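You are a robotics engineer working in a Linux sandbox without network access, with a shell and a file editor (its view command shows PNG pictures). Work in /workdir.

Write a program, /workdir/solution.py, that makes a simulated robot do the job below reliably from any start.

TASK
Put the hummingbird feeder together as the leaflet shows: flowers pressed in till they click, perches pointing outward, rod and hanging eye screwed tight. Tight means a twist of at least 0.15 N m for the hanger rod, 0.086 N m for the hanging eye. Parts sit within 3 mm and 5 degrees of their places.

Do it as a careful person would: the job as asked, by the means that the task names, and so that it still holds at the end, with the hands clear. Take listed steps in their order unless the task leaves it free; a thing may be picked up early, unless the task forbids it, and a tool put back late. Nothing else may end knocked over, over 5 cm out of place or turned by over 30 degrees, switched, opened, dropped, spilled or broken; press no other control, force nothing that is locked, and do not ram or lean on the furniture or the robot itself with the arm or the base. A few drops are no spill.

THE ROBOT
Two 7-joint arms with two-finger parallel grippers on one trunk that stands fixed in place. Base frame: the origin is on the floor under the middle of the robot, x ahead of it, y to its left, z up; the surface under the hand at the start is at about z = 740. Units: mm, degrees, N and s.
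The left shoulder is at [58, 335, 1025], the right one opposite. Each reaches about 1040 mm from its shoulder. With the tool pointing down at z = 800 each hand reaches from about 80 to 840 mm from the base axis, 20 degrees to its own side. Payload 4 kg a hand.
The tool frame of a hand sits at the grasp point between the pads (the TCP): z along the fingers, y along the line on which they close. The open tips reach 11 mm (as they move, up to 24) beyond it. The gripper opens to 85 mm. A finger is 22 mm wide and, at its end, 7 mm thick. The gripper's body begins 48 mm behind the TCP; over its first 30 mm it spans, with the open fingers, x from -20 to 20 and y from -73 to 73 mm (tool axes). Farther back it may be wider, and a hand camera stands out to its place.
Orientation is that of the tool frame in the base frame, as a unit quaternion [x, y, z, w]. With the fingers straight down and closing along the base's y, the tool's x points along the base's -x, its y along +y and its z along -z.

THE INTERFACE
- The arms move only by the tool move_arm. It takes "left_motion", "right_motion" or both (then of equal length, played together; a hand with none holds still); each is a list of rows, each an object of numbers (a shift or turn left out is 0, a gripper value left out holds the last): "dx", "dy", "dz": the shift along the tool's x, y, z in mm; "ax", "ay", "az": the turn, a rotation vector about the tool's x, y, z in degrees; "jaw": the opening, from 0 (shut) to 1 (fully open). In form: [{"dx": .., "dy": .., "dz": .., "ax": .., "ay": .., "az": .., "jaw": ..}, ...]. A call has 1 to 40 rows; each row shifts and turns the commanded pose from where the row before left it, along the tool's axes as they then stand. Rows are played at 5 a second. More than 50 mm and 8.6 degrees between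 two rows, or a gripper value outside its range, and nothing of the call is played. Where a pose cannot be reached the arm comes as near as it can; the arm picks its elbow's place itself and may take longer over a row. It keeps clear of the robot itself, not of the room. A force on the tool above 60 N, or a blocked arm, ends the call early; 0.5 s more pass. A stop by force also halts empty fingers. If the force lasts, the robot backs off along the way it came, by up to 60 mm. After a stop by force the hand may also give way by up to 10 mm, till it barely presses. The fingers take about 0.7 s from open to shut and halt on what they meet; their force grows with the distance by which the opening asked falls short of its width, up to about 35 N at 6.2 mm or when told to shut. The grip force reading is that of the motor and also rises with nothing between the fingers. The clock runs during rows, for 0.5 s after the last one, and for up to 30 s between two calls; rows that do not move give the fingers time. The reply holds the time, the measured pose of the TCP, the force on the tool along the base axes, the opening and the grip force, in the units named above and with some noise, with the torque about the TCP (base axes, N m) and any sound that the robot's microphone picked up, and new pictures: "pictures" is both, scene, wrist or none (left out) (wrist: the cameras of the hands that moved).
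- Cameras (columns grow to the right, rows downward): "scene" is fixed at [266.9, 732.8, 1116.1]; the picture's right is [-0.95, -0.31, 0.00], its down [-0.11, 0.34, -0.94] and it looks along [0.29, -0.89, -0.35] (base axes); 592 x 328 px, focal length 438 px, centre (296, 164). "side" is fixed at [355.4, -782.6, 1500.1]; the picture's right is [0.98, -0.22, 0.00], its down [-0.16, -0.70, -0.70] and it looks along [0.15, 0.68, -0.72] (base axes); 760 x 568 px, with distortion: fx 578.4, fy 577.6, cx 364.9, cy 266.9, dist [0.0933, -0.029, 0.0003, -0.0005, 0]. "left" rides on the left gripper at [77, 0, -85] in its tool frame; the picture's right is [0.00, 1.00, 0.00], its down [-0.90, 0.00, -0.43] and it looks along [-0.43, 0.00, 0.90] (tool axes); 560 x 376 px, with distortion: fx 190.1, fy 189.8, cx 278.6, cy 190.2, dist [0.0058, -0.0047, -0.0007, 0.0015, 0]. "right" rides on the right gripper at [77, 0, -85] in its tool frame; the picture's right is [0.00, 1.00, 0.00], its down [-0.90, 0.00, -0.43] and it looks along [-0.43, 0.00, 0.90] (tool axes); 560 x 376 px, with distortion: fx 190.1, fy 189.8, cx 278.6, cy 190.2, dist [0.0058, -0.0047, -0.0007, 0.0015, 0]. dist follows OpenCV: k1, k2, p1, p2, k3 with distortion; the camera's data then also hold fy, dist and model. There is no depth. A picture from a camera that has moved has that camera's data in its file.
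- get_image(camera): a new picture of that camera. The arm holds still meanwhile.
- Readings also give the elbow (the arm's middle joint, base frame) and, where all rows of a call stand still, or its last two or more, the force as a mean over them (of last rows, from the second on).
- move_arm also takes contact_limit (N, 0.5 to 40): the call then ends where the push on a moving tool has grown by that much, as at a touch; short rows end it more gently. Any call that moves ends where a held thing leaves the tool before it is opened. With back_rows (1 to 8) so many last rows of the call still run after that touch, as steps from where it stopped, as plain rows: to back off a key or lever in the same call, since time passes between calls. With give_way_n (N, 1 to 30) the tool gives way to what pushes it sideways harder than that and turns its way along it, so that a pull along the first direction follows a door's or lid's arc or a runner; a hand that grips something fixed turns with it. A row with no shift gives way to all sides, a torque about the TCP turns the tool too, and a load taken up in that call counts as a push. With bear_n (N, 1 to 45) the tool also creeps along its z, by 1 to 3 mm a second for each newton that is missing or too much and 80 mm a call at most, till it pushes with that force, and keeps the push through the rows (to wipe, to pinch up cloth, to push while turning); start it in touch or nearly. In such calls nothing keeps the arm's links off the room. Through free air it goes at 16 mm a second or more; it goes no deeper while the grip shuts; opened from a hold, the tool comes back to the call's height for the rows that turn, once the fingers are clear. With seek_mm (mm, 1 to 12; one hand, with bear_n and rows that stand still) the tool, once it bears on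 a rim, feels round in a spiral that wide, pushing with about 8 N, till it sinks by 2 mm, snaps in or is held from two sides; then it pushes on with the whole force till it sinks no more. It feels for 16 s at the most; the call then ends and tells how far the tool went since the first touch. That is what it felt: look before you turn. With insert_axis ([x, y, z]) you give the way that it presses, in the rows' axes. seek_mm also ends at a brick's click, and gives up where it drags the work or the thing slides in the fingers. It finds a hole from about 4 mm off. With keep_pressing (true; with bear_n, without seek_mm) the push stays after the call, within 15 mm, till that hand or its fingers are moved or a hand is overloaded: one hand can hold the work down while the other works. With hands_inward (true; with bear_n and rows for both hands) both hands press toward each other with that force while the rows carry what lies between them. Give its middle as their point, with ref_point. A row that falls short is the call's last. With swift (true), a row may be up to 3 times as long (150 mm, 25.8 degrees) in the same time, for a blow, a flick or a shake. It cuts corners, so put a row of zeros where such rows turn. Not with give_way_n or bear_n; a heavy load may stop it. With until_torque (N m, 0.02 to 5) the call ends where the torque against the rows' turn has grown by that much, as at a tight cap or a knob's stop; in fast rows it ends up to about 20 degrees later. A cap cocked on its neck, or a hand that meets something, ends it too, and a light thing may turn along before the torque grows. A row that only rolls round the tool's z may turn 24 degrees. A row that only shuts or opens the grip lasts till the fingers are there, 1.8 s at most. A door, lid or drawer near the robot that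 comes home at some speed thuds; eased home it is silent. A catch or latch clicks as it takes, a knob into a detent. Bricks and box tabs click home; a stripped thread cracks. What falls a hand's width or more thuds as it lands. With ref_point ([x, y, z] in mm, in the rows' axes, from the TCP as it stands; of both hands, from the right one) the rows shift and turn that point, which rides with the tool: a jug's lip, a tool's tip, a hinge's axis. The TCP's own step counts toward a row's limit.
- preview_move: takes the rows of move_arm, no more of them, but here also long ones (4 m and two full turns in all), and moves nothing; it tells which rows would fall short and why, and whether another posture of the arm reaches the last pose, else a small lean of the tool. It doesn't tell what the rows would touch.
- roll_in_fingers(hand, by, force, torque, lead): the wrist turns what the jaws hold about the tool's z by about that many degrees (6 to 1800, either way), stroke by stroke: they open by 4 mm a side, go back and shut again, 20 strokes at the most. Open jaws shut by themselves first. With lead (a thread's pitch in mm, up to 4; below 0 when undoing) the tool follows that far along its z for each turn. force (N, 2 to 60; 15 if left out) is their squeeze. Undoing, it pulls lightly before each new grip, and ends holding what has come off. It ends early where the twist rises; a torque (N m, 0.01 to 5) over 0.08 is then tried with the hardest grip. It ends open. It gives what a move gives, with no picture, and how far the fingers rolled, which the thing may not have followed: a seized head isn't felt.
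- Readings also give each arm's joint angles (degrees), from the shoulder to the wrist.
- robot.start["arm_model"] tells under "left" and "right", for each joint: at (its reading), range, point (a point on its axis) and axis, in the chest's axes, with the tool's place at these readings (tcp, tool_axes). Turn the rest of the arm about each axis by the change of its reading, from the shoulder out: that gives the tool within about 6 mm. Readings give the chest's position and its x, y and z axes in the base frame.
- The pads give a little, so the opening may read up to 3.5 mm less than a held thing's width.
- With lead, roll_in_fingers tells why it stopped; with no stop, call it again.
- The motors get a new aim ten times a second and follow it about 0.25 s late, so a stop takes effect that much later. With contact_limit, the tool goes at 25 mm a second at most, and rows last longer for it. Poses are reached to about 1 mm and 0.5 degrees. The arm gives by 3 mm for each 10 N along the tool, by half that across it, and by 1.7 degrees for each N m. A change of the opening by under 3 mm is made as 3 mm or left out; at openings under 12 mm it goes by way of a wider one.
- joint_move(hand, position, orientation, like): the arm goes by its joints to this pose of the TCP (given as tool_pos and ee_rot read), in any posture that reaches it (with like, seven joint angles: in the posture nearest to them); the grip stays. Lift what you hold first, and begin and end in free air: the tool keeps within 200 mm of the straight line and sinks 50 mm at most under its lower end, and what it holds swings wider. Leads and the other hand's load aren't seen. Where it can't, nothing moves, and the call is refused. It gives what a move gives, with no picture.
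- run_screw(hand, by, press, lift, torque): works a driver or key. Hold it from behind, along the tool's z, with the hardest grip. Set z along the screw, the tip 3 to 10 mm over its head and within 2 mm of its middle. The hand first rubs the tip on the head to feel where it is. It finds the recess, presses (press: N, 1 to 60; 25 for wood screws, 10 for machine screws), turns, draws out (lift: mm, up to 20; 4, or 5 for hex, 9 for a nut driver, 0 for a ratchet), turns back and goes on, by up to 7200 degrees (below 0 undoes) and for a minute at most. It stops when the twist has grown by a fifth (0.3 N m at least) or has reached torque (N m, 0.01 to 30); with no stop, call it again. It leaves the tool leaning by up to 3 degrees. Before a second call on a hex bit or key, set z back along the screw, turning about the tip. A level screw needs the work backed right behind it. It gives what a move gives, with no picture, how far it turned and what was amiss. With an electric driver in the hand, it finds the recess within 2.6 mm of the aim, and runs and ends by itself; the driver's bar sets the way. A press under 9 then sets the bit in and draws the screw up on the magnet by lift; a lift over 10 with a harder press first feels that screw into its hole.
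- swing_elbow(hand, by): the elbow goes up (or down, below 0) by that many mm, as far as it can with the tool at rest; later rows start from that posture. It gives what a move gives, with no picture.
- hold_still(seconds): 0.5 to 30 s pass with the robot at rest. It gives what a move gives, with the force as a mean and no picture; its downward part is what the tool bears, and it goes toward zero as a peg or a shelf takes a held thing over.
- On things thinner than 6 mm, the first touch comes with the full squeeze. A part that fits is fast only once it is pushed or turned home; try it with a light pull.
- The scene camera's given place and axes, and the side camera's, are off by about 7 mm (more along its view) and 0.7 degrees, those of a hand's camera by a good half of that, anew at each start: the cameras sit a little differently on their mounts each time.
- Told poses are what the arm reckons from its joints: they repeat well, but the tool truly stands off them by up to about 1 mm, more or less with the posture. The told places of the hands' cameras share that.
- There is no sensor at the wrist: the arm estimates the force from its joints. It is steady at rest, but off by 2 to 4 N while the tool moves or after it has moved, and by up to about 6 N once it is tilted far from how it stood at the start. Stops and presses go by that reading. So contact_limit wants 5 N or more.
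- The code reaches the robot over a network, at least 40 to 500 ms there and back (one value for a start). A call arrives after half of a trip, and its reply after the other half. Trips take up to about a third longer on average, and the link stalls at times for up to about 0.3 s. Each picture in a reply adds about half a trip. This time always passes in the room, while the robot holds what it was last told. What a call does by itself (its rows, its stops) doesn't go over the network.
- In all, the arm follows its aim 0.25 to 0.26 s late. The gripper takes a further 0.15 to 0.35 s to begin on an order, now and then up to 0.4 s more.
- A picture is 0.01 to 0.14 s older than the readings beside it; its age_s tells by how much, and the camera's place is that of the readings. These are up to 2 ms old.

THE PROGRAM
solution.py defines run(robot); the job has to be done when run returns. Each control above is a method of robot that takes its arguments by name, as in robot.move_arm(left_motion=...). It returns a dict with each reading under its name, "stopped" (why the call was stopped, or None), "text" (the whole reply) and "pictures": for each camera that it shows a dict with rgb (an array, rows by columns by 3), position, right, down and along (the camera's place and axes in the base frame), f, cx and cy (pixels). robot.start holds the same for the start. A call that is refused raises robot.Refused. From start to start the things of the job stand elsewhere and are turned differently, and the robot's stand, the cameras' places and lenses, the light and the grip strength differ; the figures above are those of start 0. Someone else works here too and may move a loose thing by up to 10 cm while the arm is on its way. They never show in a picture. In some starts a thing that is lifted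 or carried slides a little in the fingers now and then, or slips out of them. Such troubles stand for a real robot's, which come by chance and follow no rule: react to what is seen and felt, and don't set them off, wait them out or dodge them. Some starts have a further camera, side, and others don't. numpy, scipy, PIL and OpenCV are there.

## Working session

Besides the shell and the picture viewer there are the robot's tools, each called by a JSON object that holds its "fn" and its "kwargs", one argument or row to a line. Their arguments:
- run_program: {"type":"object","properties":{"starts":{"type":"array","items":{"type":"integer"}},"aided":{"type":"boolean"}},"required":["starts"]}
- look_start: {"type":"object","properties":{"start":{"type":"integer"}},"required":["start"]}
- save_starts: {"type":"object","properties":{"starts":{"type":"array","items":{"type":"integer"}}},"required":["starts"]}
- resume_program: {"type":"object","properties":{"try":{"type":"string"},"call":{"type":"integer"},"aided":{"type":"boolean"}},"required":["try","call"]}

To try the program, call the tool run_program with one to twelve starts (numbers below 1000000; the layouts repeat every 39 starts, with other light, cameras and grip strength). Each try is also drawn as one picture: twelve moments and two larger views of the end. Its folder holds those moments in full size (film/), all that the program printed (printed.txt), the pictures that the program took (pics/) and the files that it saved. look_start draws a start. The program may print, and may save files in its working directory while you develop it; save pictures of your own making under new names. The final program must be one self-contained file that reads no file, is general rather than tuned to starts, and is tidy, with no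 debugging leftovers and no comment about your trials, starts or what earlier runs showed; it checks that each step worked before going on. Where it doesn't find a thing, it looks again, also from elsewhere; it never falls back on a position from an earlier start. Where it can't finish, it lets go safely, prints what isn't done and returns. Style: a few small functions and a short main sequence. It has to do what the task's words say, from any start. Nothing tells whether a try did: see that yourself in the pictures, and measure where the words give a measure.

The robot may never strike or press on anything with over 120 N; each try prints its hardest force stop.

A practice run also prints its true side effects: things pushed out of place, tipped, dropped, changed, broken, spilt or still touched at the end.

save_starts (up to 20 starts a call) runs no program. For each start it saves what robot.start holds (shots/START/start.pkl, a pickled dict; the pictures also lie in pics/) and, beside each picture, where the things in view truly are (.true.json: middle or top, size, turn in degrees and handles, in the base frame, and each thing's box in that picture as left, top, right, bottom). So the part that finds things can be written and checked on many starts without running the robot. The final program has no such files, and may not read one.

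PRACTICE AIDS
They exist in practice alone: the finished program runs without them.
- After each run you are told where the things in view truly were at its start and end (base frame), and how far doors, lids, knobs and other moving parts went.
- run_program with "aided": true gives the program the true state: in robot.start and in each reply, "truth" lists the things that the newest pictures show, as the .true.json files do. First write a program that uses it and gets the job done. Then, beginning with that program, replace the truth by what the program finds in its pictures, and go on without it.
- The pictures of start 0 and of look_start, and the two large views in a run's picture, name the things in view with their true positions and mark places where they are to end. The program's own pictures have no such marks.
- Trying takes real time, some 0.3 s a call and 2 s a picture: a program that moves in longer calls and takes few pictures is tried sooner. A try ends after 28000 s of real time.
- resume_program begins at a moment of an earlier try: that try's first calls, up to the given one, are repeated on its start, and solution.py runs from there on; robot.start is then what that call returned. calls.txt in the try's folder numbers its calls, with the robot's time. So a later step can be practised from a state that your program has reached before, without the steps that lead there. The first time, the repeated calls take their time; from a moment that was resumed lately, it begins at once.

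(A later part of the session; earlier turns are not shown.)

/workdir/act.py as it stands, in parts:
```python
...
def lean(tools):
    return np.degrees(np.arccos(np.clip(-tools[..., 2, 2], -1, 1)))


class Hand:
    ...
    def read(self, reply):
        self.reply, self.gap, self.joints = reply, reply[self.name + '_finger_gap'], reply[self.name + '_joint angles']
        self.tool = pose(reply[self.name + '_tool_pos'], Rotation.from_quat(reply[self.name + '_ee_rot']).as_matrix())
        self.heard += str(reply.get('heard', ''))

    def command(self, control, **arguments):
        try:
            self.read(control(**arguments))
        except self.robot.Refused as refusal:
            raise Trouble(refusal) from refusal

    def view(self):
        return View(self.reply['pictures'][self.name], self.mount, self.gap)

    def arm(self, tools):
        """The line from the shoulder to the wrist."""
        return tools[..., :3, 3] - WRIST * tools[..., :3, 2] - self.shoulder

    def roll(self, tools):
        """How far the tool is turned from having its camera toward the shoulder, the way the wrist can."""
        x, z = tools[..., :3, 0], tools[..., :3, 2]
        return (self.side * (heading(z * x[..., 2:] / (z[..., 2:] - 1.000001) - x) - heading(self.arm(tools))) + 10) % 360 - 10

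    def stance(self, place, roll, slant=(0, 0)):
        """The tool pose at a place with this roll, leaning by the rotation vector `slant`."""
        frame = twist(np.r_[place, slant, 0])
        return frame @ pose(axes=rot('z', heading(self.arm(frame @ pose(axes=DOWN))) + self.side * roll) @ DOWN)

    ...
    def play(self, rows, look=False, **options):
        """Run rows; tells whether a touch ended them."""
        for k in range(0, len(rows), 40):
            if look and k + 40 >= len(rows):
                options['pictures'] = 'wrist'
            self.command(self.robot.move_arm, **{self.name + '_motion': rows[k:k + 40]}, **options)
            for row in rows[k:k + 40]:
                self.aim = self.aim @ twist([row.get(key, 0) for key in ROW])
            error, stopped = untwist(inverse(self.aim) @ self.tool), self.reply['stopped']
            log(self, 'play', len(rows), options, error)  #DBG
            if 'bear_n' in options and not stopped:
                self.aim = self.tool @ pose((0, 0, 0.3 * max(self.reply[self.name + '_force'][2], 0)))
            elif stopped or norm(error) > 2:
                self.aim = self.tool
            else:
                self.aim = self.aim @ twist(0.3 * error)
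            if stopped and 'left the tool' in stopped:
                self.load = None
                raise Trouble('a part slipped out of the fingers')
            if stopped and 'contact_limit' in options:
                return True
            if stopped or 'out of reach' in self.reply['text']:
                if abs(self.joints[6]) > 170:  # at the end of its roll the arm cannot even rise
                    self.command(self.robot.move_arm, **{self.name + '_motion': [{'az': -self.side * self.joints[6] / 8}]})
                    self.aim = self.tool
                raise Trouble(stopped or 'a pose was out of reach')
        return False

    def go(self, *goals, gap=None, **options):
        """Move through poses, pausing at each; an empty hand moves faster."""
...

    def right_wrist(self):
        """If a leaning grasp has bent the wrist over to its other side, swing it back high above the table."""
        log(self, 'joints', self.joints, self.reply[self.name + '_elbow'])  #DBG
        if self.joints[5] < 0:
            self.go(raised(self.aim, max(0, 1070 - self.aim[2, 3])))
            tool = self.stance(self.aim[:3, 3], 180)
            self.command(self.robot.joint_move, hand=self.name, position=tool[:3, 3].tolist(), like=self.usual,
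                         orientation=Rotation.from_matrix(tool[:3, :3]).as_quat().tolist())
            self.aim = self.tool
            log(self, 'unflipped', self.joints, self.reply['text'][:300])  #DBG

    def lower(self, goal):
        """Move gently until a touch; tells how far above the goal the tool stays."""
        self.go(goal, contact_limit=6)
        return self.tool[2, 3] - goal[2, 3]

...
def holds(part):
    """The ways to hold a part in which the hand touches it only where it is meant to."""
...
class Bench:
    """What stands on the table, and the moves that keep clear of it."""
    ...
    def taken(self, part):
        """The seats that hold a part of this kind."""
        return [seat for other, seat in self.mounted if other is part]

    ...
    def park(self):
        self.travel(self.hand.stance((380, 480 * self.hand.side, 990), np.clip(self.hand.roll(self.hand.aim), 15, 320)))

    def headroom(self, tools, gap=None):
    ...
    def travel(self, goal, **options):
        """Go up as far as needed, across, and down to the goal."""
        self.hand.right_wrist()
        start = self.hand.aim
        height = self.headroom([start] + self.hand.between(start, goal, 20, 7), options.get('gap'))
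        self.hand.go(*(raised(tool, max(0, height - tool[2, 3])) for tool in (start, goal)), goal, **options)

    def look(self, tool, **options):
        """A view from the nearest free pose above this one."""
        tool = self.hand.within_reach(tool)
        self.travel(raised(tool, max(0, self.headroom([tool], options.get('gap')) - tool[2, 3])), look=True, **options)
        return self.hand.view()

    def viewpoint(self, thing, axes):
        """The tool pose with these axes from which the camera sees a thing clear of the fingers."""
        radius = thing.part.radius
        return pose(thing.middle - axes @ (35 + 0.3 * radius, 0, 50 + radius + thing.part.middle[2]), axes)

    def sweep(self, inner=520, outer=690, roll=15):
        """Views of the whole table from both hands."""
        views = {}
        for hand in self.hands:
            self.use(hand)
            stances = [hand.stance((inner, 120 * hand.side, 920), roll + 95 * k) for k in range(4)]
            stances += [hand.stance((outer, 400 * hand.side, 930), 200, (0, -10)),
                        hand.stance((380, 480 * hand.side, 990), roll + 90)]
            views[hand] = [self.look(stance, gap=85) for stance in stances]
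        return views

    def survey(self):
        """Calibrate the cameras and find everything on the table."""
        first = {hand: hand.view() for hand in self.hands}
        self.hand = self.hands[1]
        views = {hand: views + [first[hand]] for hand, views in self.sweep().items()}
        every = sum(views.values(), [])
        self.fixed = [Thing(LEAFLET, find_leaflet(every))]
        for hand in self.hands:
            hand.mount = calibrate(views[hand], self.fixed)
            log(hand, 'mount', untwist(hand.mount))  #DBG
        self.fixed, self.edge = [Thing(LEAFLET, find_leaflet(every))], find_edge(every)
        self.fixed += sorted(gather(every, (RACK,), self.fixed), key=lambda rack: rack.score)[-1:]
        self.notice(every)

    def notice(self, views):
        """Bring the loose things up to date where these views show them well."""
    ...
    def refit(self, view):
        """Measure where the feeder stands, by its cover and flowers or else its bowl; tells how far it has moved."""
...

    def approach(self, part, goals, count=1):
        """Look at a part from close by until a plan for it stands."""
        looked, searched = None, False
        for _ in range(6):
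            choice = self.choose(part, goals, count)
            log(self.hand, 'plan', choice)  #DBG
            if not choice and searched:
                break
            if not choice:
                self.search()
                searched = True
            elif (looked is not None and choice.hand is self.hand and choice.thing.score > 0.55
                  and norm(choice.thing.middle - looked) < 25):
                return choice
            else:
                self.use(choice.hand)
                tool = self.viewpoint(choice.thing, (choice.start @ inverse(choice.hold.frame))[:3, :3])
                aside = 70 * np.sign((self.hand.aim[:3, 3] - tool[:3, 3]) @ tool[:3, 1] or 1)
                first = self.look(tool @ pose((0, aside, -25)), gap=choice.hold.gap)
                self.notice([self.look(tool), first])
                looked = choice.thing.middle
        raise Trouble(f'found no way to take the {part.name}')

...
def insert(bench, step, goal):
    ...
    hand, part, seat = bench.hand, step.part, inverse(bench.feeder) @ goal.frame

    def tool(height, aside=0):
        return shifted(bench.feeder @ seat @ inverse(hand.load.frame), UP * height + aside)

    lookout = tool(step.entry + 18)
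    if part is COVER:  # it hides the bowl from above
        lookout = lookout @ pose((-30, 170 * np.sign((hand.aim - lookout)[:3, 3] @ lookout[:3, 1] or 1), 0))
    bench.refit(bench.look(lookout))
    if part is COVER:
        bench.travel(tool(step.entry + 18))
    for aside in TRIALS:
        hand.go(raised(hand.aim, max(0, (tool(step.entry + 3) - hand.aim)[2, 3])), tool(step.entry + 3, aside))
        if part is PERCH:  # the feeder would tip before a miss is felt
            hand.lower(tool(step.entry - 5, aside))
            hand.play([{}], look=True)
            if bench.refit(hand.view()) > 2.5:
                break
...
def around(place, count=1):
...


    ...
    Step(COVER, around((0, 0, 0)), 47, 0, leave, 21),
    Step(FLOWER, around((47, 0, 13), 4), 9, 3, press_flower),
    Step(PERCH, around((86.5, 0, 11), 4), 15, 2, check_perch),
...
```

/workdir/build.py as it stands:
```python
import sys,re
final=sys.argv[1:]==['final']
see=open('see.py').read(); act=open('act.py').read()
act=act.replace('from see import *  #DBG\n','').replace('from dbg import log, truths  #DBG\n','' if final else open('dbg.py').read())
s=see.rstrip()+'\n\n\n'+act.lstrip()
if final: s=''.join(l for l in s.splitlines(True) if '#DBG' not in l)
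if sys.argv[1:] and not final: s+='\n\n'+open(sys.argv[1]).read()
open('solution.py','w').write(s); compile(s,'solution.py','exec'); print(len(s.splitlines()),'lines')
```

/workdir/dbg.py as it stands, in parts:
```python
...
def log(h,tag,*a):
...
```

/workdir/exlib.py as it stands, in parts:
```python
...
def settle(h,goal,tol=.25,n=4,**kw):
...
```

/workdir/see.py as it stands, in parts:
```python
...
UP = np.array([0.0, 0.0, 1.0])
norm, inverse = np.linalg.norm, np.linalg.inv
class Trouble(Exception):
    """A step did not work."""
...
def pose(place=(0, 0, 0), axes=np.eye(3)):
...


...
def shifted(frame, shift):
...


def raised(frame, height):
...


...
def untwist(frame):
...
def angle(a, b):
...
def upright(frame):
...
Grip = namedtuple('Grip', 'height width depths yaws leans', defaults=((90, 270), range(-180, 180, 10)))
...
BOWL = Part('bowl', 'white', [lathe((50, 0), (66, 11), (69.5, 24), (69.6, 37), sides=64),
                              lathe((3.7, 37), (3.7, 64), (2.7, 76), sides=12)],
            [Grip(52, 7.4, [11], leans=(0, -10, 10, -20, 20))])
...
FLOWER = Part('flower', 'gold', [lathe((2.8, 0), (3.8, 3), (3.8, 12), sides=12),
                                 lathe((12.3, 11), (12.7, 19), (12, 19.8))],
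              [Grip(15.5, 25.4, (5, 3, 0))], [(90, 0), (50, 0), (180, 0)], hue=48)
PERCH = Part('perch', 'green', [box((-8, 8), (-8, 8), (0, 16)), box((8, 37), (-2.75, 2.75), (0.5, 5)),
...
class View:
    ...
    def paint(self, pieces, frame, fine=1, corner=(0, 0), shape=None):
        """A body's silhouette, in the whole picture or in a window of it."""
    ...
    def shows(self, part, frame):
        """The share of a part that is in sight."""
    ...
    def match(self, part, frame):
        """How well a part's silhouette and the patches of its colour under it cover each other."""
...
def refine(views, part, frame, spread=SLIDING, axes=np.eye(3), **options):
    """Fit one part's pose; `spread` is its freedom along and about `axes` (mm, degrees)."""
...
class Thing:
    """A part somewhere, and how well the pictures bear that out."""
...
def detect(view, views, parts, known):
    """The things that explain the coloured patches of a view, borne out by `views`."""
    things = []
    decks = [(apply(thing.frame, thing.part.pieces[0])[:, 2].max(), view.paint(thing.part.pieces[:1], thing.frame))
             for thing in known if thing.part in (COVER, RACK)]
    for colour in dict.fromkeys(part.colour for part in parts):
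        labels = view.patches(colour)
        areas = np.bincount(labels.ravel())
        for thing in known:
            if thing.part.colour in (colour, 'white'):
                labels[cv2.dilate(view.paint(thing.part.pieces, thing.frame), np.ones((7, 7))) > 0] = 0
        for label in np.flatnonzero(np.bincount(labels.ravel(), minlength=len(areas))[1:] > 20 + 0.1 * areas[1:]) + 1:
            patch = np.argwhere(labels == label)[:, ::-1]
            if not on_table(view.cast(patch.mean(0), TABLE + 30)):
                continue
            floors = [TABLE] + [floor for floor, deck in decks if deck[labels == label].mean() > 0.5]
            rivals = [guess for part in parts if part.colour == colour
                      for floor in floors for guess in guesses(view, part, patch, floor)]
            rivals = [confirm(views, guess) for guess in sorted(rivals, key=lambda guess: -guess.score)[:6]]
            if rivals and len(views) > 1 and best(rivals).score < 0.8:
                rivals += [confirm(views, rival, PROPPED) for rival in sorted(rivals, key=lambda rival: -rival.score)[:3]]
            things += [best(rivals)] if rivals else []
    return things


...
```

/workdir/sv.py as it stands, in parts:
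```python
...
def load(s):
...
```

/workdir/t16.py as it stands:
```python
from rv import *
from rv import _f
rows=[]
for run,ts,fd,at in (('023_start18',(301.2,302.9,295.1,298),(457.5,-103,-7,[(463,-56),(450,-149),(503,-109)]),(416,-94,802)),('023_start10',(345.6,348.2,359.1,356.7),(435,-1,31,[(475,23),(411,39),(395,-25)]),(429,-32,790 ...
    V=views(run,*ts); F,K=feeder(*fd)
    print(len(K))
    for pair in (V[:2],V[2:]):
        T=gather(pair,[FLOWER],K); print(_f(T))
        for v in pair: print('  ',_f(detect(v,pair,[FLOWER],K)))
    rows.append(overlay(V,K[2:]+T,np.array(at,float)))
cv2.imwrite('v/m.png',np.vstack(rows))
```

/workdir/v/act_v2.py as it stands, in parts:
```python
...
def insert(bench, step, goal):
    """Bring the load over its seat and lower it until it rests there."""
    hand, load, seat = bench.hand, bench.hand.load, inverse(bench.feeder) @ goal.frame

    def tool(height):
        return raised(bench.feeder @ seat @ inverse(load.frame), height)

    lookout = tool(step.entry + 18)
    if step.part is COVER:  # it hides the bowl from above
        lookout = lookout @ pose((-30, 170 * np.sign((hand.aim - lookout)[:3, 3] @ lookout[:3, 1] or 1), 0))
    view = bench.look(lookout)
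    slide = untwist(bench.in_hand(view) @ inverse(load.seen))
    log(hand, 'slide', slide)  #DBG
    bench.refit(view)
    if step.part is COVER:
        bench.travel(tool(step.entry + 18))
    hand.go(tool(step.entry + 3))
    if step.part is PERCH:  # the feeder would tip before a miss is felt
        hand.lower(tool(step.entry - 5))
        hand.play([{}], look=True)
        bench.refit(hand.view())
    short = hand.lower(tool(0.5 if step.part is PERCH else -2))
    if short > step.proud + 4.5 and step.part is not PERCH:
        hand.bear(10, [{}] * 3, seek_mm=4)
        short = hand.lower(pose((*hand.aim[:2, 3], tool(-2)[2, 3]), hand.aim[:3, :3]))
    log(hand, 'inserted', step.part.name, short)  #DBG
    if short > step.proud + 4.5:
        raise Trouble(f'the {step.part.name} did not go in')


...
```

View /workdir/v/m.png

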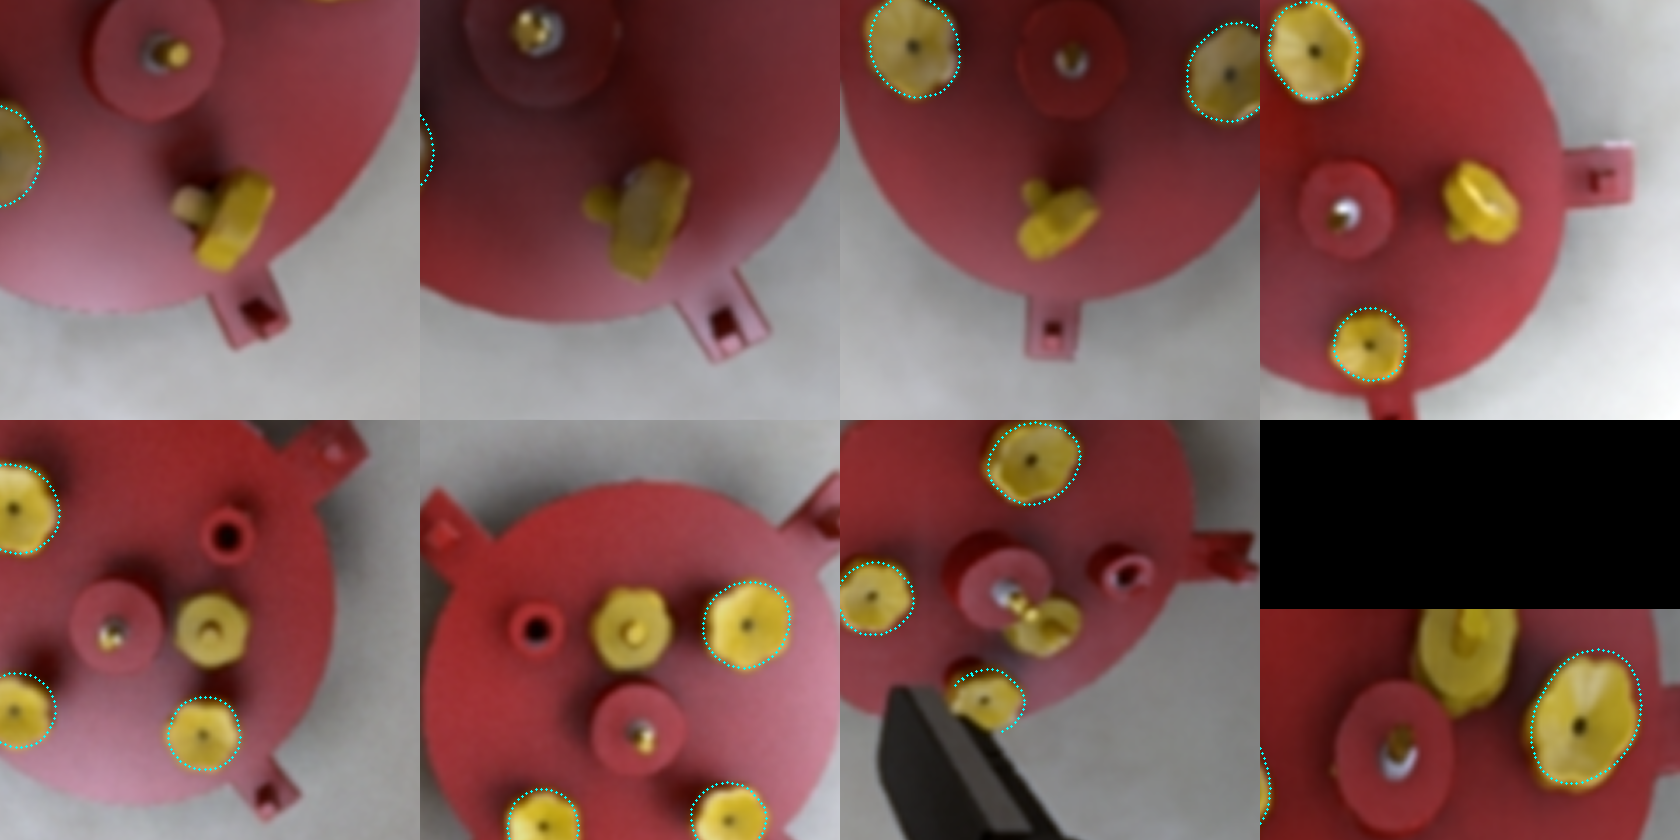

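```bash
cd /workdir; grep -h -B3 "left the tool" runs/0*/log.txt | grep -v joints | sed 's/  */ /g' | cut -c1-330 | tail -48
```

```text
[214.7|464] r play 3 {'contact_limit': 6, 'swift': False} [-0.36 -0.14 -0.2 0.01 0.16 -0.01] p=[ 648.6 -324.1 767.8] roll=97 gap=28.1 F=[0.9, -0.3, -0.4] Tz=-0.01 q7=67.8 
[215.9|468] r play 1 {'pictures': 'wrist'} [-0.24 -0. -0.24 0.01 0.11 -0. ] p=[ 648.7 -324.1 767.9] roll=97 gap=16.0 F=[0.9, -0.3, -0.3] Tz=-0.01 q7=67.8 
[215.9|468] r in hand [-0.03 -0.14 0. 0. 0.14 -0. ] 0.94
[219.1|478] r play 19 {'swift': False, 'pictures': 'wrist'} [-159.11 7.39 -13.25 -0.08 -0.26 13.24] p=[474.8 -59.5 860.4] roll=106 gap=0.0 F=[1.2, -0.4, -1.0] Tz=-0.06 q7=53.6 stopped in row 12 (right hand): the held thing left the tool; the commanded pose is now the measured one TRUTH []
--
[356.5|787] l play 5 {'swift': True} [ 0.67 0.19 0.28 -0.07 -0.22 0.11] p=[577.6 355.6 897.8] roll=142 gap=18.0 F=[0.0, -0.2, -1.4] Tz=-0.15 q7=27.9 
[359.1|789] l play 3 {'contact_limit': 6, 'swift': False} [-0.35 -0.55 -0.22 -0.07 -0.22 0.11] p=[577.2 356.8 857.8] roll=142 gap=18.0 F=[-0.2, 0.5, 0.1] Tz=-0.04 q7=27.1 
[360.4|790] l play 1 {} [-0.19 -0.3 -0.25 -0.05 -0.15 0.07] p=[577.2 356.7 857.9] roll=142 gap=5.6 F=[-0.5, 0.1, 0.0] Tz=-0.05 q7=27.2 
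[361.8|793] l play 27 {'swift': False, 'pictures': 'wrist'} [177.06 232.3 -1.58 0.28 0.65 124.06] p=[575.4 354.5 953. ] roll=143 gap=0.0 F=[-1.2, -0.1, -2.0] Tz=0.09 q7=28.2 stopped in row 5 (left hand): the held thing left the tool; the commanded pose is now the measured one TRUTH []
--
[663.7|1344] r play 8 {'swift': True} [ 0.29 0.05 -0.48 -0.08 0.01 -0.13] p=[ 610.2 -272.8 793.7] roll=146 gap=40.5 F=[0.1, 0.3, 0.6] Tz=-0.04 q7=87.4 
[665.8|1346] r play 3 {'contact_limit': 6, 'swift': False} [ 0.36 0.19 0.15 -0.08 0.01 -0.13] p=[ 610.7 -272.7 766. ] roll=146 gap=40.5 F=[1.0, -0.4, 1.7] Tz=0.09 q7=86.8 
[667.0|1347] r play 1 {} [ 0.18 0.13 0.17 -0.03 -0.09 -0.08] p=[ 610.7 -272.7 765.9] roll=146 gap=27.2 F=[0.9, -0.6, 1.7] Tz=0.09 q7=86.8 
[670.9|1352] r play 25 {'swift': False} [-147.06 -90.29 131.16 -5.09 42.02 116.56] p=[ 593.3 -249.1 796.8] roll=139 gap=0.0 F=[0.1, -0.3, -1.0] Tz=-0.11 q7=36.6 stopped in row 5 (right hand): the held thing left the tool; the commanded pose is now the measured one TRUTH [([605.0, -283.0, 752.0], -81.0, 90)]
--
[145.7|366] r play 3 {'contact_limit': 6, 'swift': False} [ 0.66 0.12 0.49 0.11 0.23 -0.17] p=[ 723.3 -445.5 774.2] roll=97 gap=37.2 F=[1.2, 0.3, -0.8] Tz=0.01 q7=74.5 
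[147.1|368] r play 1 {} [ 0.46 0.08 0.25 0.08 0.16 -0.12] p=[ 723.3 -445.5 774.3] roll=97 gap=25.8 F=[1.2, 0.1, -0.6] Tz=0.0 q7=74.5 
[150.4|376] r play 19 {'swift': False, 'pictures': 'wrist'} [-58.26 2.99 -4.04 -0.09 -0.38 6.91] p=[488.9 -89.1 847. ] roll=97 gap=0.0 F=[1.4, -0.5, -0.5] Tz=-0.09 q7=61.5 stopped in row 14 (right hand): the held thing left the tool; the commanded pose is now the measured one TRUTH []
--
[681.8|1781] r play 3 {'contact_limit': 6, 'swift': False} [ 0.39 -0.06 0.55 -0.19 0.17 -0.05] p=[299.4 80.2 781. ] roll=196 gap=16.0 F=[0.0, 0.4, 2.0] Tz=0.24 q7=7.6 
[683.2|1783] r play 1 {} [ 0.27 -0.04 0.28 -0.13 0.12 -0.04] p=[299.4 80.2 781.1] roll=196 gap=4.4 F=[-0.1, 0.4, 2.2] Tz=0.26 q7=7.6 
[685.9|1790] r play 26 {'swift': False, 'pictures': 'wrist'} [186.18 -50.64 1.28 0.22 -0.07 83.28] p=[359. 67.5 993.1] roll=164 gap=0.0 F=[1.2, 0.8, 1.2] Tz=0.08 q7=27.6 thud stopped in row 11 (right hand): the held thing left the tool; the commanded pose is now the measured one TRUTH []
--
[100.5|208] l play 3 {'contact_limit': 6, 'swift': False} [ 0.22 -0.22 -0.22 0.08 0.08 0.29] p=[697.9 198. 776.4] roll=106 gap=44.4 F=[0.3, 0.9, 0.2] Tz=-0.11 q7=58.8 
[102.7|210] l play 1 {} [ 0.36 -0.24 -0.36 0.22 0.06 -0.28] p=[698. 197.8 776.6] roll=106 gap=31.8 F=[0.2, 1.1, -0.4] Tz=-0.05 q7=58.5 
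[104.9|215] l play 10 {'swift': False, 'pictures': 'wrist'} [-45.01 -10.02 10.74 0.27 -0.41 -6.17] p=[584.7 50.7 860.3] roll=99 gap=0.0 F=[1.3, -0.3, 0.7] Tz=-0.05 q7=60.2 stopped in row 7 (left hand): the held thing left the tool; the commanded pose is now the measured one TRUTH []
--
[112.0|270] r play 3 {'contact_limit': 6, 'swift': False} [-0.1 0.15 0.09 0.02 0.16 0.26] p=[638.3 -84.4 774.6] roll=129 gap=38.0 F=[-1.2, -0.3, 1.0] Tz=0.02 q7=36.3 
[113.4|273] r play 1 {} [-0.04 0.2 -0.13 0.02 0.11 -0.3 ] p=[638.4 -84.4 774.8] roll=128 gap=26.1 F=[-1.8, -0.5, 0.7] Tz=0.08 q7=36.7 
[115.5|278] r play 12 {'swift': False, 'pictures': 'wrist'} [-16.26 56.57 -14.97 -0.35 0. 4.97] p=[501.1 -45.9 858.5] roll=128 gap=0.0 F=[0.0, 1.1, -0.5] Tz=0.02 q7=31.4 stopped in row 7 (right hand): the held thing left the tool; the commanded pose is now the measured one TRUTH []
--
[363.8|815] r play 3 {'contact_limit': 6, 'swift': False} [ 0.54 0. -0.03 -0.08 -0.09 0.31] p=[707.1 -36.9 766.2] roll=287 gap=38.0 F=[-1.6, 1.0, 0.8] Tz=-0.08 q7=-102.0 
[365.2|819] r play 1 {} [ 0.18 -0.03 -0.22 0.08 0.44 0.22] p=[707.1 -36.7 766.4] roll=287 gap=22.0 F=[-1.4, -0.3, -0.2] Tz=-0.07 q7=-102.2 
[367.0|826] r play 12 {'swift': False, 'pictures': 'wrist'} [ 42.81 -218.42 0.55 0.19 0.43 10.41] p=[690. -40.8 859.3] roll=287 gap=0.0 F=[0.1, 1.0, -0.7] Tz=0.11 q7=-101.7 stopped in row 5 (right hand): the held thing left the tool; the commanded pose is now the measured one TRUTH []
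```

```bash
cd /workdir; cp see.py v/see_v4.py; cp act.py v/act_v4.py; cat > x4.py <<'E'
def sag(h):
    axis=h.arm(h.tool)/norm(h.arm(h.tool)); out=h.reply[h.name+'_elbow']-h.shoulder; out=out-axis*(out@axis)
    return norm(out)*norm(axis[:2])-out[2]
def st(h,tag): print(tag,h.reply['clock'],h.joints,h.reply[h.name+'_elbow'],round(sag(h)),h.tool[:3,3],round(h.roll(h.tool)))
def run(robot):
    b=Bench(robot); l,h=b.hands
    for k in b.hands:
        st(k,'start'); k.play([{'az':-k.side*k.joints[6]/8}]*2); st(k,'rolled')
    l.go(l.stance((380,480,990),110)); st(l,'left parked')
    h.go(h.stance((520,-120,920),315)); st(h,'315')
    h.command(robot.swing_elbow,hand='right',by=sag(h)-20); st(h,'swung'); print(h.reply['text'][-300:])
    h.go(h.stance((400,0,920),300)); st(h,'moved')
    h.go(h.stance((700,-400,920),300)); st(h,'moved')
    h.go(h.stance((400,0,920),60)); st(h,'moved')
    h.command(robot.swing_elbow,hand='right',by=200); st(h,'swung'); print(h.reply['text'][-300:])
    h.go(h.stance((400,0,920),340)); st(h,'moved')
    h.go(h.stance((380,-480,990),110)); st(h,'parked')
    h.command(robot.swing_elbow,hand='right',by=200); st(h,'swung'); print(h.reply['text'][-300:])
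    h.go(h.stance((725,-584,900),123,(20,-56))); st(h,'lean')
    h.go(h.stance((333,70,900),130,(55,20))); st(h,'lean')
    h.go(h.stance((333,70,900),130)); st(h,'up')
    h.command(robot.swing_elbow,hand='right',by=max(sag(h)-20,10)); st(h,'swung'); print(h.reply['text'][-300:])
E
python build.py x4.py
```

```text
1431 lines
```

{"fn": "run_program", "kwargs": {
  "starts": [23],
  "aided": true
}}

```text
start 23: the program ran to its end; ended at 45 s after 16 calls; force stops 0; side effects: none; picture: runs/024_start23/film.png
truly, at the start (base frame, mm): nectar bowl middle [559.0, 49.0, 778.0], turned -179.0 degrees; feeder cover middle [348.0, 149.0, 754.0], turned 105.0 degrees; green perch middle [788.0, -297.0, 748.0], turned 71.0 degrees; green perch middle [575.0, -294.0, 748.0], turned 148.0 degrees; green perch middle [407.0, -229.0, 748.0], turned 154.0 degrees; green perch middle [684.0, -202.0, 748.0], turned 167.0 degrees; sealing washer middle [616.0, 314.0, 744.0], turned 164.0 degrees; ant moat middle [589.0, 460.0, 755.0], turned -85.0 degrees; feeder flower middle [574.0, -397.0, 750.0], turned -67.0 degrees; feeder flower middle [680.0, 171.0, 750.0], turned 50.0 degrees; feeder flower middle [344.0, -349.0, 750.0], turned -176.0 degrees; feeder flower middle [666.0, -383.0, 750.0], turned 94.0 degrees; hanger rod middle [696.0, 441.0, 804.0], turned -112.0 degrees; hanging eye middle [609.0, -173.0, 752.0], turned -27.0 degrees
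truly, at the end (base frame, mm): nectar bowl middle [559.0, 49.0, 778.0], turned -179.0 degrees; feeder cover middle [348.0, 149.0, 754.0], turned 105.0 degrees; green perch middle [788.0, -297.0, 748.0], turned 71.0 degrees; green perch middle [575.0, -294.0, 748.0], turned 148.0 degrees; green perch middle [407.0, -229.0, 748.0], turned 154.0 degrees; green perch middle [684.0, -202.0, 748.0], turned 167.0 degrees; sealing washer middle [616.0, 314.0, 744.0], turned 164.0 degrees; ant moat middle [589.0, 460.0, 755.0], turned -85.0 degrees; feeder flower middle [574.0, -397.0, 750.0], turned -67.0 degrees; feeder flower middle [680.0, 171.0, 750.0], turned 50.0 degrees; feeder flower middle [344.0, -349.0, 750.0], turned -176.0 degrees; feeder flower middle [666.0, -383.0, 750.0], turned 94.0 degrees; hanger rod middle [696.0, 441.0, 804.0], turned -112.0 degrees; hanging eye middle [609.0, -173.0, 752.0], turned -27.0 degrees
0.4] 315
swung 13.4 [50.1, 37.4, 43.1, 86.4, -26.7, 66.6, -111.8] [232.1, -136.2, 1356.0] 23 [ 520.4 -119.2  920.8] 315
-0.7, 0.3, -1.4]
right_torque: [-0.12, -0.08, 0.06]
right_finger_gap: 85.1
right_grip_force: 0.1
right_joint angles: [50.1, 37.4, 43.1, 86.4, -26.7, 66.6, -111.8]
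right_elbow: [232.1, -136.2, 1356.0]
chest position: [-0.1, -0.1, 1024.8]
chest axes: [[1.0, 0.0, 0.0], [0.0, 1.0, 0.0], [0.0, 0.0, 1.0]]
moved 15.2 [66.3, 31.5, 34.3, 93.1, -19.5, 61.4, -101.8] [154.8, -129.1, 1382.0] 12 [399.6   0.2 920.8] 300
moved 18.1 [7.6, 55.7, 41.2, 47.8, -33.2, 85.4, -103.8] [408.1, -291.1, 1258.0] 23 [ 700.4 -400.   920. ] 300
moved 23.0 [17.4, 36.4, -43.4, 90.8, 27.2, 63.8, 97.1] [296.9, -263.0, 1366.1] 25 [400.9   0.5 920.5] 60
swung 25.1 [38.4, 29.7, -8.6, 91.7, 5.1, 59.0, 116.0] [226.0, -204.9, 1391.0] 1 [400.8   1.  920.3] 60
er_gap: 85.1
right_grip_force: 0.1
right_joint angles: [38.4, 29.7, -8.6, 91.7, 5.1, 59.0, 116.0]
right_elbow: [226.0, -204.9, 1391.0]
right hand out of reach, approached as far as the arm can: row 1
chest position: [-0.1, -0.1, 1024.8]
chest axes: [[1.0, 0.0, 0.0], [0.0, 1.0, 0.0], [0.0, 0.0, 1.0]]
moved 30.6 [85.7, 48.3, 77.0, 93.5, -47.9, 77.9, -117.0] [94.0, -13.0, 1300.0] 95 [400.9   0.5 920.4] 340
parked 35.2 [-44.3, 11.3, -22.5, 105.8, 4.8, 63.9, 65.6] [113.0, -390.0, 1437.9] 1 [ 380.4 -480.3  990.3] 110
swung 36.2 [-44.2, 11.2, -22.5, 105.8, 4.8, 63.9, 65.5] [113.0, -390.0, 1437.9] 1 [ 380.5 -480.1  990.4] 110
_gap: 85.1
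right_grip_force: 0.0
right_joint angles: [-44.2, 11.2, -22.5, 105.8, 4.8, 63.9, 65.5]
right_elbow: [113.0, -390.0, 1437.9]
right hand out of reach, approached as far as the arm can: row 1
chest position: [-0.1, -0.1, 1024.8]
chest axes: [[1.0, 0.0, 0.0], [0.0, 1.0, 0.0], [0.0, 0.0, 1.0]]
lean 38.5 [-66.5, 64.0, -52.2, 85.3, -29.7, 17.0, 93.4] [203.0, -677.9, 1214.1] 75 [ 725.6 -584.   899.5] 123
lean 41.9 [-14.3, 57.8, -58.8, 115.5, -32.6, 22.1, 79.1] [400.1, -424.9, 1253.8] 95 [332.5  70.4 899.4] 130
up 44.1 [44.6, 33.3, -17.0, 91.0, 10.9, 57.3, 41.5] [227.2, -173.0, 1378.0] 4 [333.5  70.6 899.9] 130
swung 45.3 [44.6, 33.3, -17.0, 91.0, 10.9, 57.3, 41.5] [227.1, -172.9, 1377.0] 4 [333.4  70.5 899.6] 130
 [-1.5, -0.7, -1.9]
right_torque: [0.1, -0.14, -0.01]
right_finger_gap: 85.1
right_grip_force: 0.1
right_joint angles: [44.6, 33.3, -17.0, 91.0, 10.9, 57.3, 41.5]
right_elbow: [227.1, -172.9, 1377.0]
chest position: [-0.1, -0.1, 1024.8]
chest axes: [[1.0, 0.0, 0.0], [0.0, 1.0, 0.0], [0.0, 0.0, 1.0]]
```

```bash
cd /workdir; head -4 runs/024_start23/printed.txt; python - <<'E'
import re
a=open('act.py').read(); s=open('see.py').read()
def rep(t,old,new):
    assert t.count(old)==1,(t.count(old),old); return t.replace(old,new)
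# roll back helper
a=rep(a,"""            if stopped or 'out of reach' in self.reply['text']:
                if abs(self.joints[6]) > 170:  # at the end of its roll the arm cannot even rise
                    self.command(self.robot.move_arm, **{self.name + '_motion': [{'az': -self.side * self.joints[6] / 8}]})
                    self.aim = self.tool
                raise Trouble(stopped or 'a pose was out of reach')
""","""            if stopped or 'out of reach' in self.reply['text'] and not look:
                raise Trouble(stopped or 'a pose was out of reach')
""")
old=a[a.index("    def right_wrist(self):"):a.index("    def lower(self, goal):")]
a=rep(a,old,'''    def settle(self):
        """Undo awkward postures: a wrist at the end of its roll or bent over backward, and a sagging elbow."""
        log(self, 'joints', self.joints, self.reply[self.name + '_elbow'])  #DBG
        if abs(self.joints[6]) > 170:  # at the end of its roll the arm cannot even rise
            self.play([{'az': -self.side * self.joints[6] / 12}], look=True)
        if lean(self.aim) < 10 and self.joints[5] < 0:
            self.go(raised(self.aim, max(0, 1070 - self.aim[2, 3])))
            tool = self.stance(self.aim[:3, 3], 180)
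            with suppress(Trouble):
                self.command(self.robot.joint_move, hand=self.name, position=tool[:3, 3].tolist(), like=self.usual,
                             orientation=Rotation.from_matrix(tool[:3, :3]).as_quat().tolist())
            self.aim = self.tool
            log(self, 'unflipped', self.joints, self.reply['text'][:300])  #DBG
        axis, elbow = self.arm(self.tool) / norm(self.arm(self.tool)), self.reply[self.name + '_elbow'] - self.shoulder
        elbow -= axis * (elbow @ axis)
        sag = norm(elbow) * norm(axis[:2]) - elbow[2]
        if lean(self.aim) < 10 and sag > 130 and self.aim[2, 3] > 880:
            self.command(self.robot.swing_elbow, hand=self.name, by=sag - 40)
            log(self, 'swung', sag, self.joints)  #DBG

''')
a=rep(a,"self.hand.right_wrist()","self.hand.settle()")
a=rep(a,"""        self.travel(self.hand.stance((380, 480 * self.hand.side, 990), np.clip(self.hand.roll(self.hand.aim), 15, 320)))
""","""        self.travel(self.hand.stance((380, 480 * self.hand.side, 990), 110))
        self.hand.settle()
""")
a=rep(a,"hand.stance((380, 480 * hand.side, 990), roll + 90)]","hand.stance((380, 480 * hand.side, 990), 110)]")
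a=rep(a,"""        first = {hand: hand.view() for hand in self.hands}
        self.hand = self.hands[1]
""","""        first = {hand: hand.view() for hand in self.hands}
        for hand in self.hands:  # the wrists may start anywhere in their range
            hand.play([{'az': -hand.side * hand.joints[6] / 8}] * 3)
        self.hand = self.hands[1]
""")
old=a[a.index("                tool = self.viewpoint(choice.thing, (choice.start"):a.index("                looked = choice.thing.middle")]
a=rep(a,old,"""                self.inspect(choice)
""")
a=rep(a,"""    def approach(self, part, goals, count=1):""",'''    def inspect(self, choice):
        """Look at a thing from aside, from both sides if it may be lying, and then the way it is to be taken."""
        hand, thing = self.hand, choice.thing
        tool = self.viewpoint(thing, (choice.start @ inverse(choice.hold.frame))[:3, :3])
        above = self.viewpoint(thing, hand.stance(thing.middle, hand.roll(tool))[:3, :3])
        side = np.sign((hand.aim - above)[:3, 3] @ above[:3, 1] or 1)
        asides = (120, -120) if thing.part is FLOWER or not upright(thing.frame) else [80]
        stances = [above @ pose((0, side * aside, -10)) for aside in asides]
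        stances = [shifted(stance, (max(0, 230 - stance[0, 3]), 0, 0)) for stance in stances] + [tool]
        self.notice([self.look(stance, gap=choice.hold.gap) for stance in stances][::-1])

    def approach(self, part, goals, count=1):''')
a=rep(a,"""    bench.refit(bench.look(lookout))
""","""    view = bench.look(lookout)
    bench.refit(view)
    held = hand.tool @ hand.load.frame  #DBG
    fitted, support = refine([view], part, held, (2, 0, 2, 0, 5, 0), hand.tool[:3, :3], spans=(3, 2, 1.5))  #DBG
    log(hand, 'held', part.name, view.match(part, held), view.match(part, fitted), support, view.shows(part, held), untwist(inverse(hand.tool) @ fitted @ inverse(hand.load.frame)), Thing(part, held).middle, lean(hand.tool))  #DBG
""")
a=rep(a,"around((47, 0, 13), 4), 9, 3, press_flower","around((47, 0, 13), 4), 9, 2, press_flower")
s=rep(s,"""        for thing in known:
            if thing.part.colour in (colour, 'white'):
                labels[cv2.dilate(view.paint(thing.part.pieces, thing.frame), np.ones((7, 7))) > 0] = 0
""","""        for thing in known:
            if thing.part.colour in (colour, 'white'):
                covered = sum(deck for _, deck in decks) * (thing.part is BOWL)
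                labels[cv2.dilate(view.paint(thing.part.pieces, thing.frame), np.ones((7, 7))) > covered] = 0
""")
s=rep(s,"[Grip(15.5, 25.4, (5, 3, 0))], [(90, 0)","[Grip(15.5, 25.4, (5, 3, 0)), Grip(5.5, 7.6, [4])], [(90, 0)")
open('act.py','w').write(a); open('see.py','w').write(s)
E
python t16.py; python -c "
from act import *
for h in holds(FLOWER):
    if h.width<10: print(round(angle(-h.frame[:3,2],UP)),h.cost,end='; ')"
```

```text
start 0.0 [26.9, 24.6, 51.4, 92.8, -19.9, 72.4, -151.9] [223.9, 256.1, 1405.0] 17 [489.4 390.7 997.9] -7
rolled 1.2 [7.2, 20.0, 21.6, 92.1, -7.9, 69.6, -125.8] [206.0, 316.8, 1419.0] 2 [489.3 390.8 998.1] 314
start 0.0 [19.9, 25.6, -21.0, 81.0, 9.2, 75.1, 138.6] [230.9, -274.0, 1404.9] 4 [ 455.2  -68.4 1016.6] 34
rolled 2.4 [38.7, 23.9, 8.3, 81.6, -3.6, 74.9, 115.0] [197.1, -226.9, 1409.0] 0 [ 455.3  -68.7 1017.1] 69
5
[flower[591.2 360.4 752.7] y-17 t90 s0.57; flower[424.4 -87.9 801.2] y-56 t73 s0.57]
   [flower[424.4 -87.9 801. ] y-54 t73 s0.56; flower[591.2 360.4 752.7] y-17 t90 s0.57; flower[201.9 -72.8 740. ] y-0 t0 s0.23]
   [flower[424.4 -87.9 801.2] y-56 t73 s0.57; flower[ 179.5 -295.4  752.7] y38 t90 s0.17; flower[ 202.7 -259.6  742.4] y-143 t50 s0.06; flower[ 242.6 -125.2  740. ] y2 t0 s0.16; flower[193.4  26.5 740. ] y0 t0 s0.21; flower[230.7  82.8 740. ] y0 t0 s0.12]
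[flower[424.  -87.3 795. ] y-55 t70 s0.62; flower[655.9 -83.9 740. ] y1 t0 s0.49]
   [flower[424.  -87.2 795.1] y-55 t70 s0.62]
   [flower[424.  -87.3 795. ] y-55 t70 s0.62; flower[655.9 -83.9 740. ] y1 t0 s0.49]
5
[flower[430.  -33.3 779.8] y-1 t0 s0.74]
   [flower[430.  -33.4 779.8] y1 t0 s0.74]
   [flower[193. -78. 740.] y1 t0 s0.11; flower[430.  -33.3 779.8] y-1 t0 s0.74]
[flower[429.1 -31.  799.6] y-1 t180 s0.69]
   [flower[429.1 -31.  799.6] y-3 t180 s0.68; flower[ 318.9 -659.6  752.7] y178 t90 s0.16]
   [flower[429.1 -31.  799.6] y-1 t180 s0.69; flower[661.8 114.8 740. ] y-2 t0 s0.41]
180 0.0; 180 1.28; 180 1.28; 180 3.92; 180 3.92; 90 3.92; 90 3.92; 180 0.0; 180 1.28; 180 1.28; 180 3.92; 180 3.92; 90 3.92; 90 3.92; 
```

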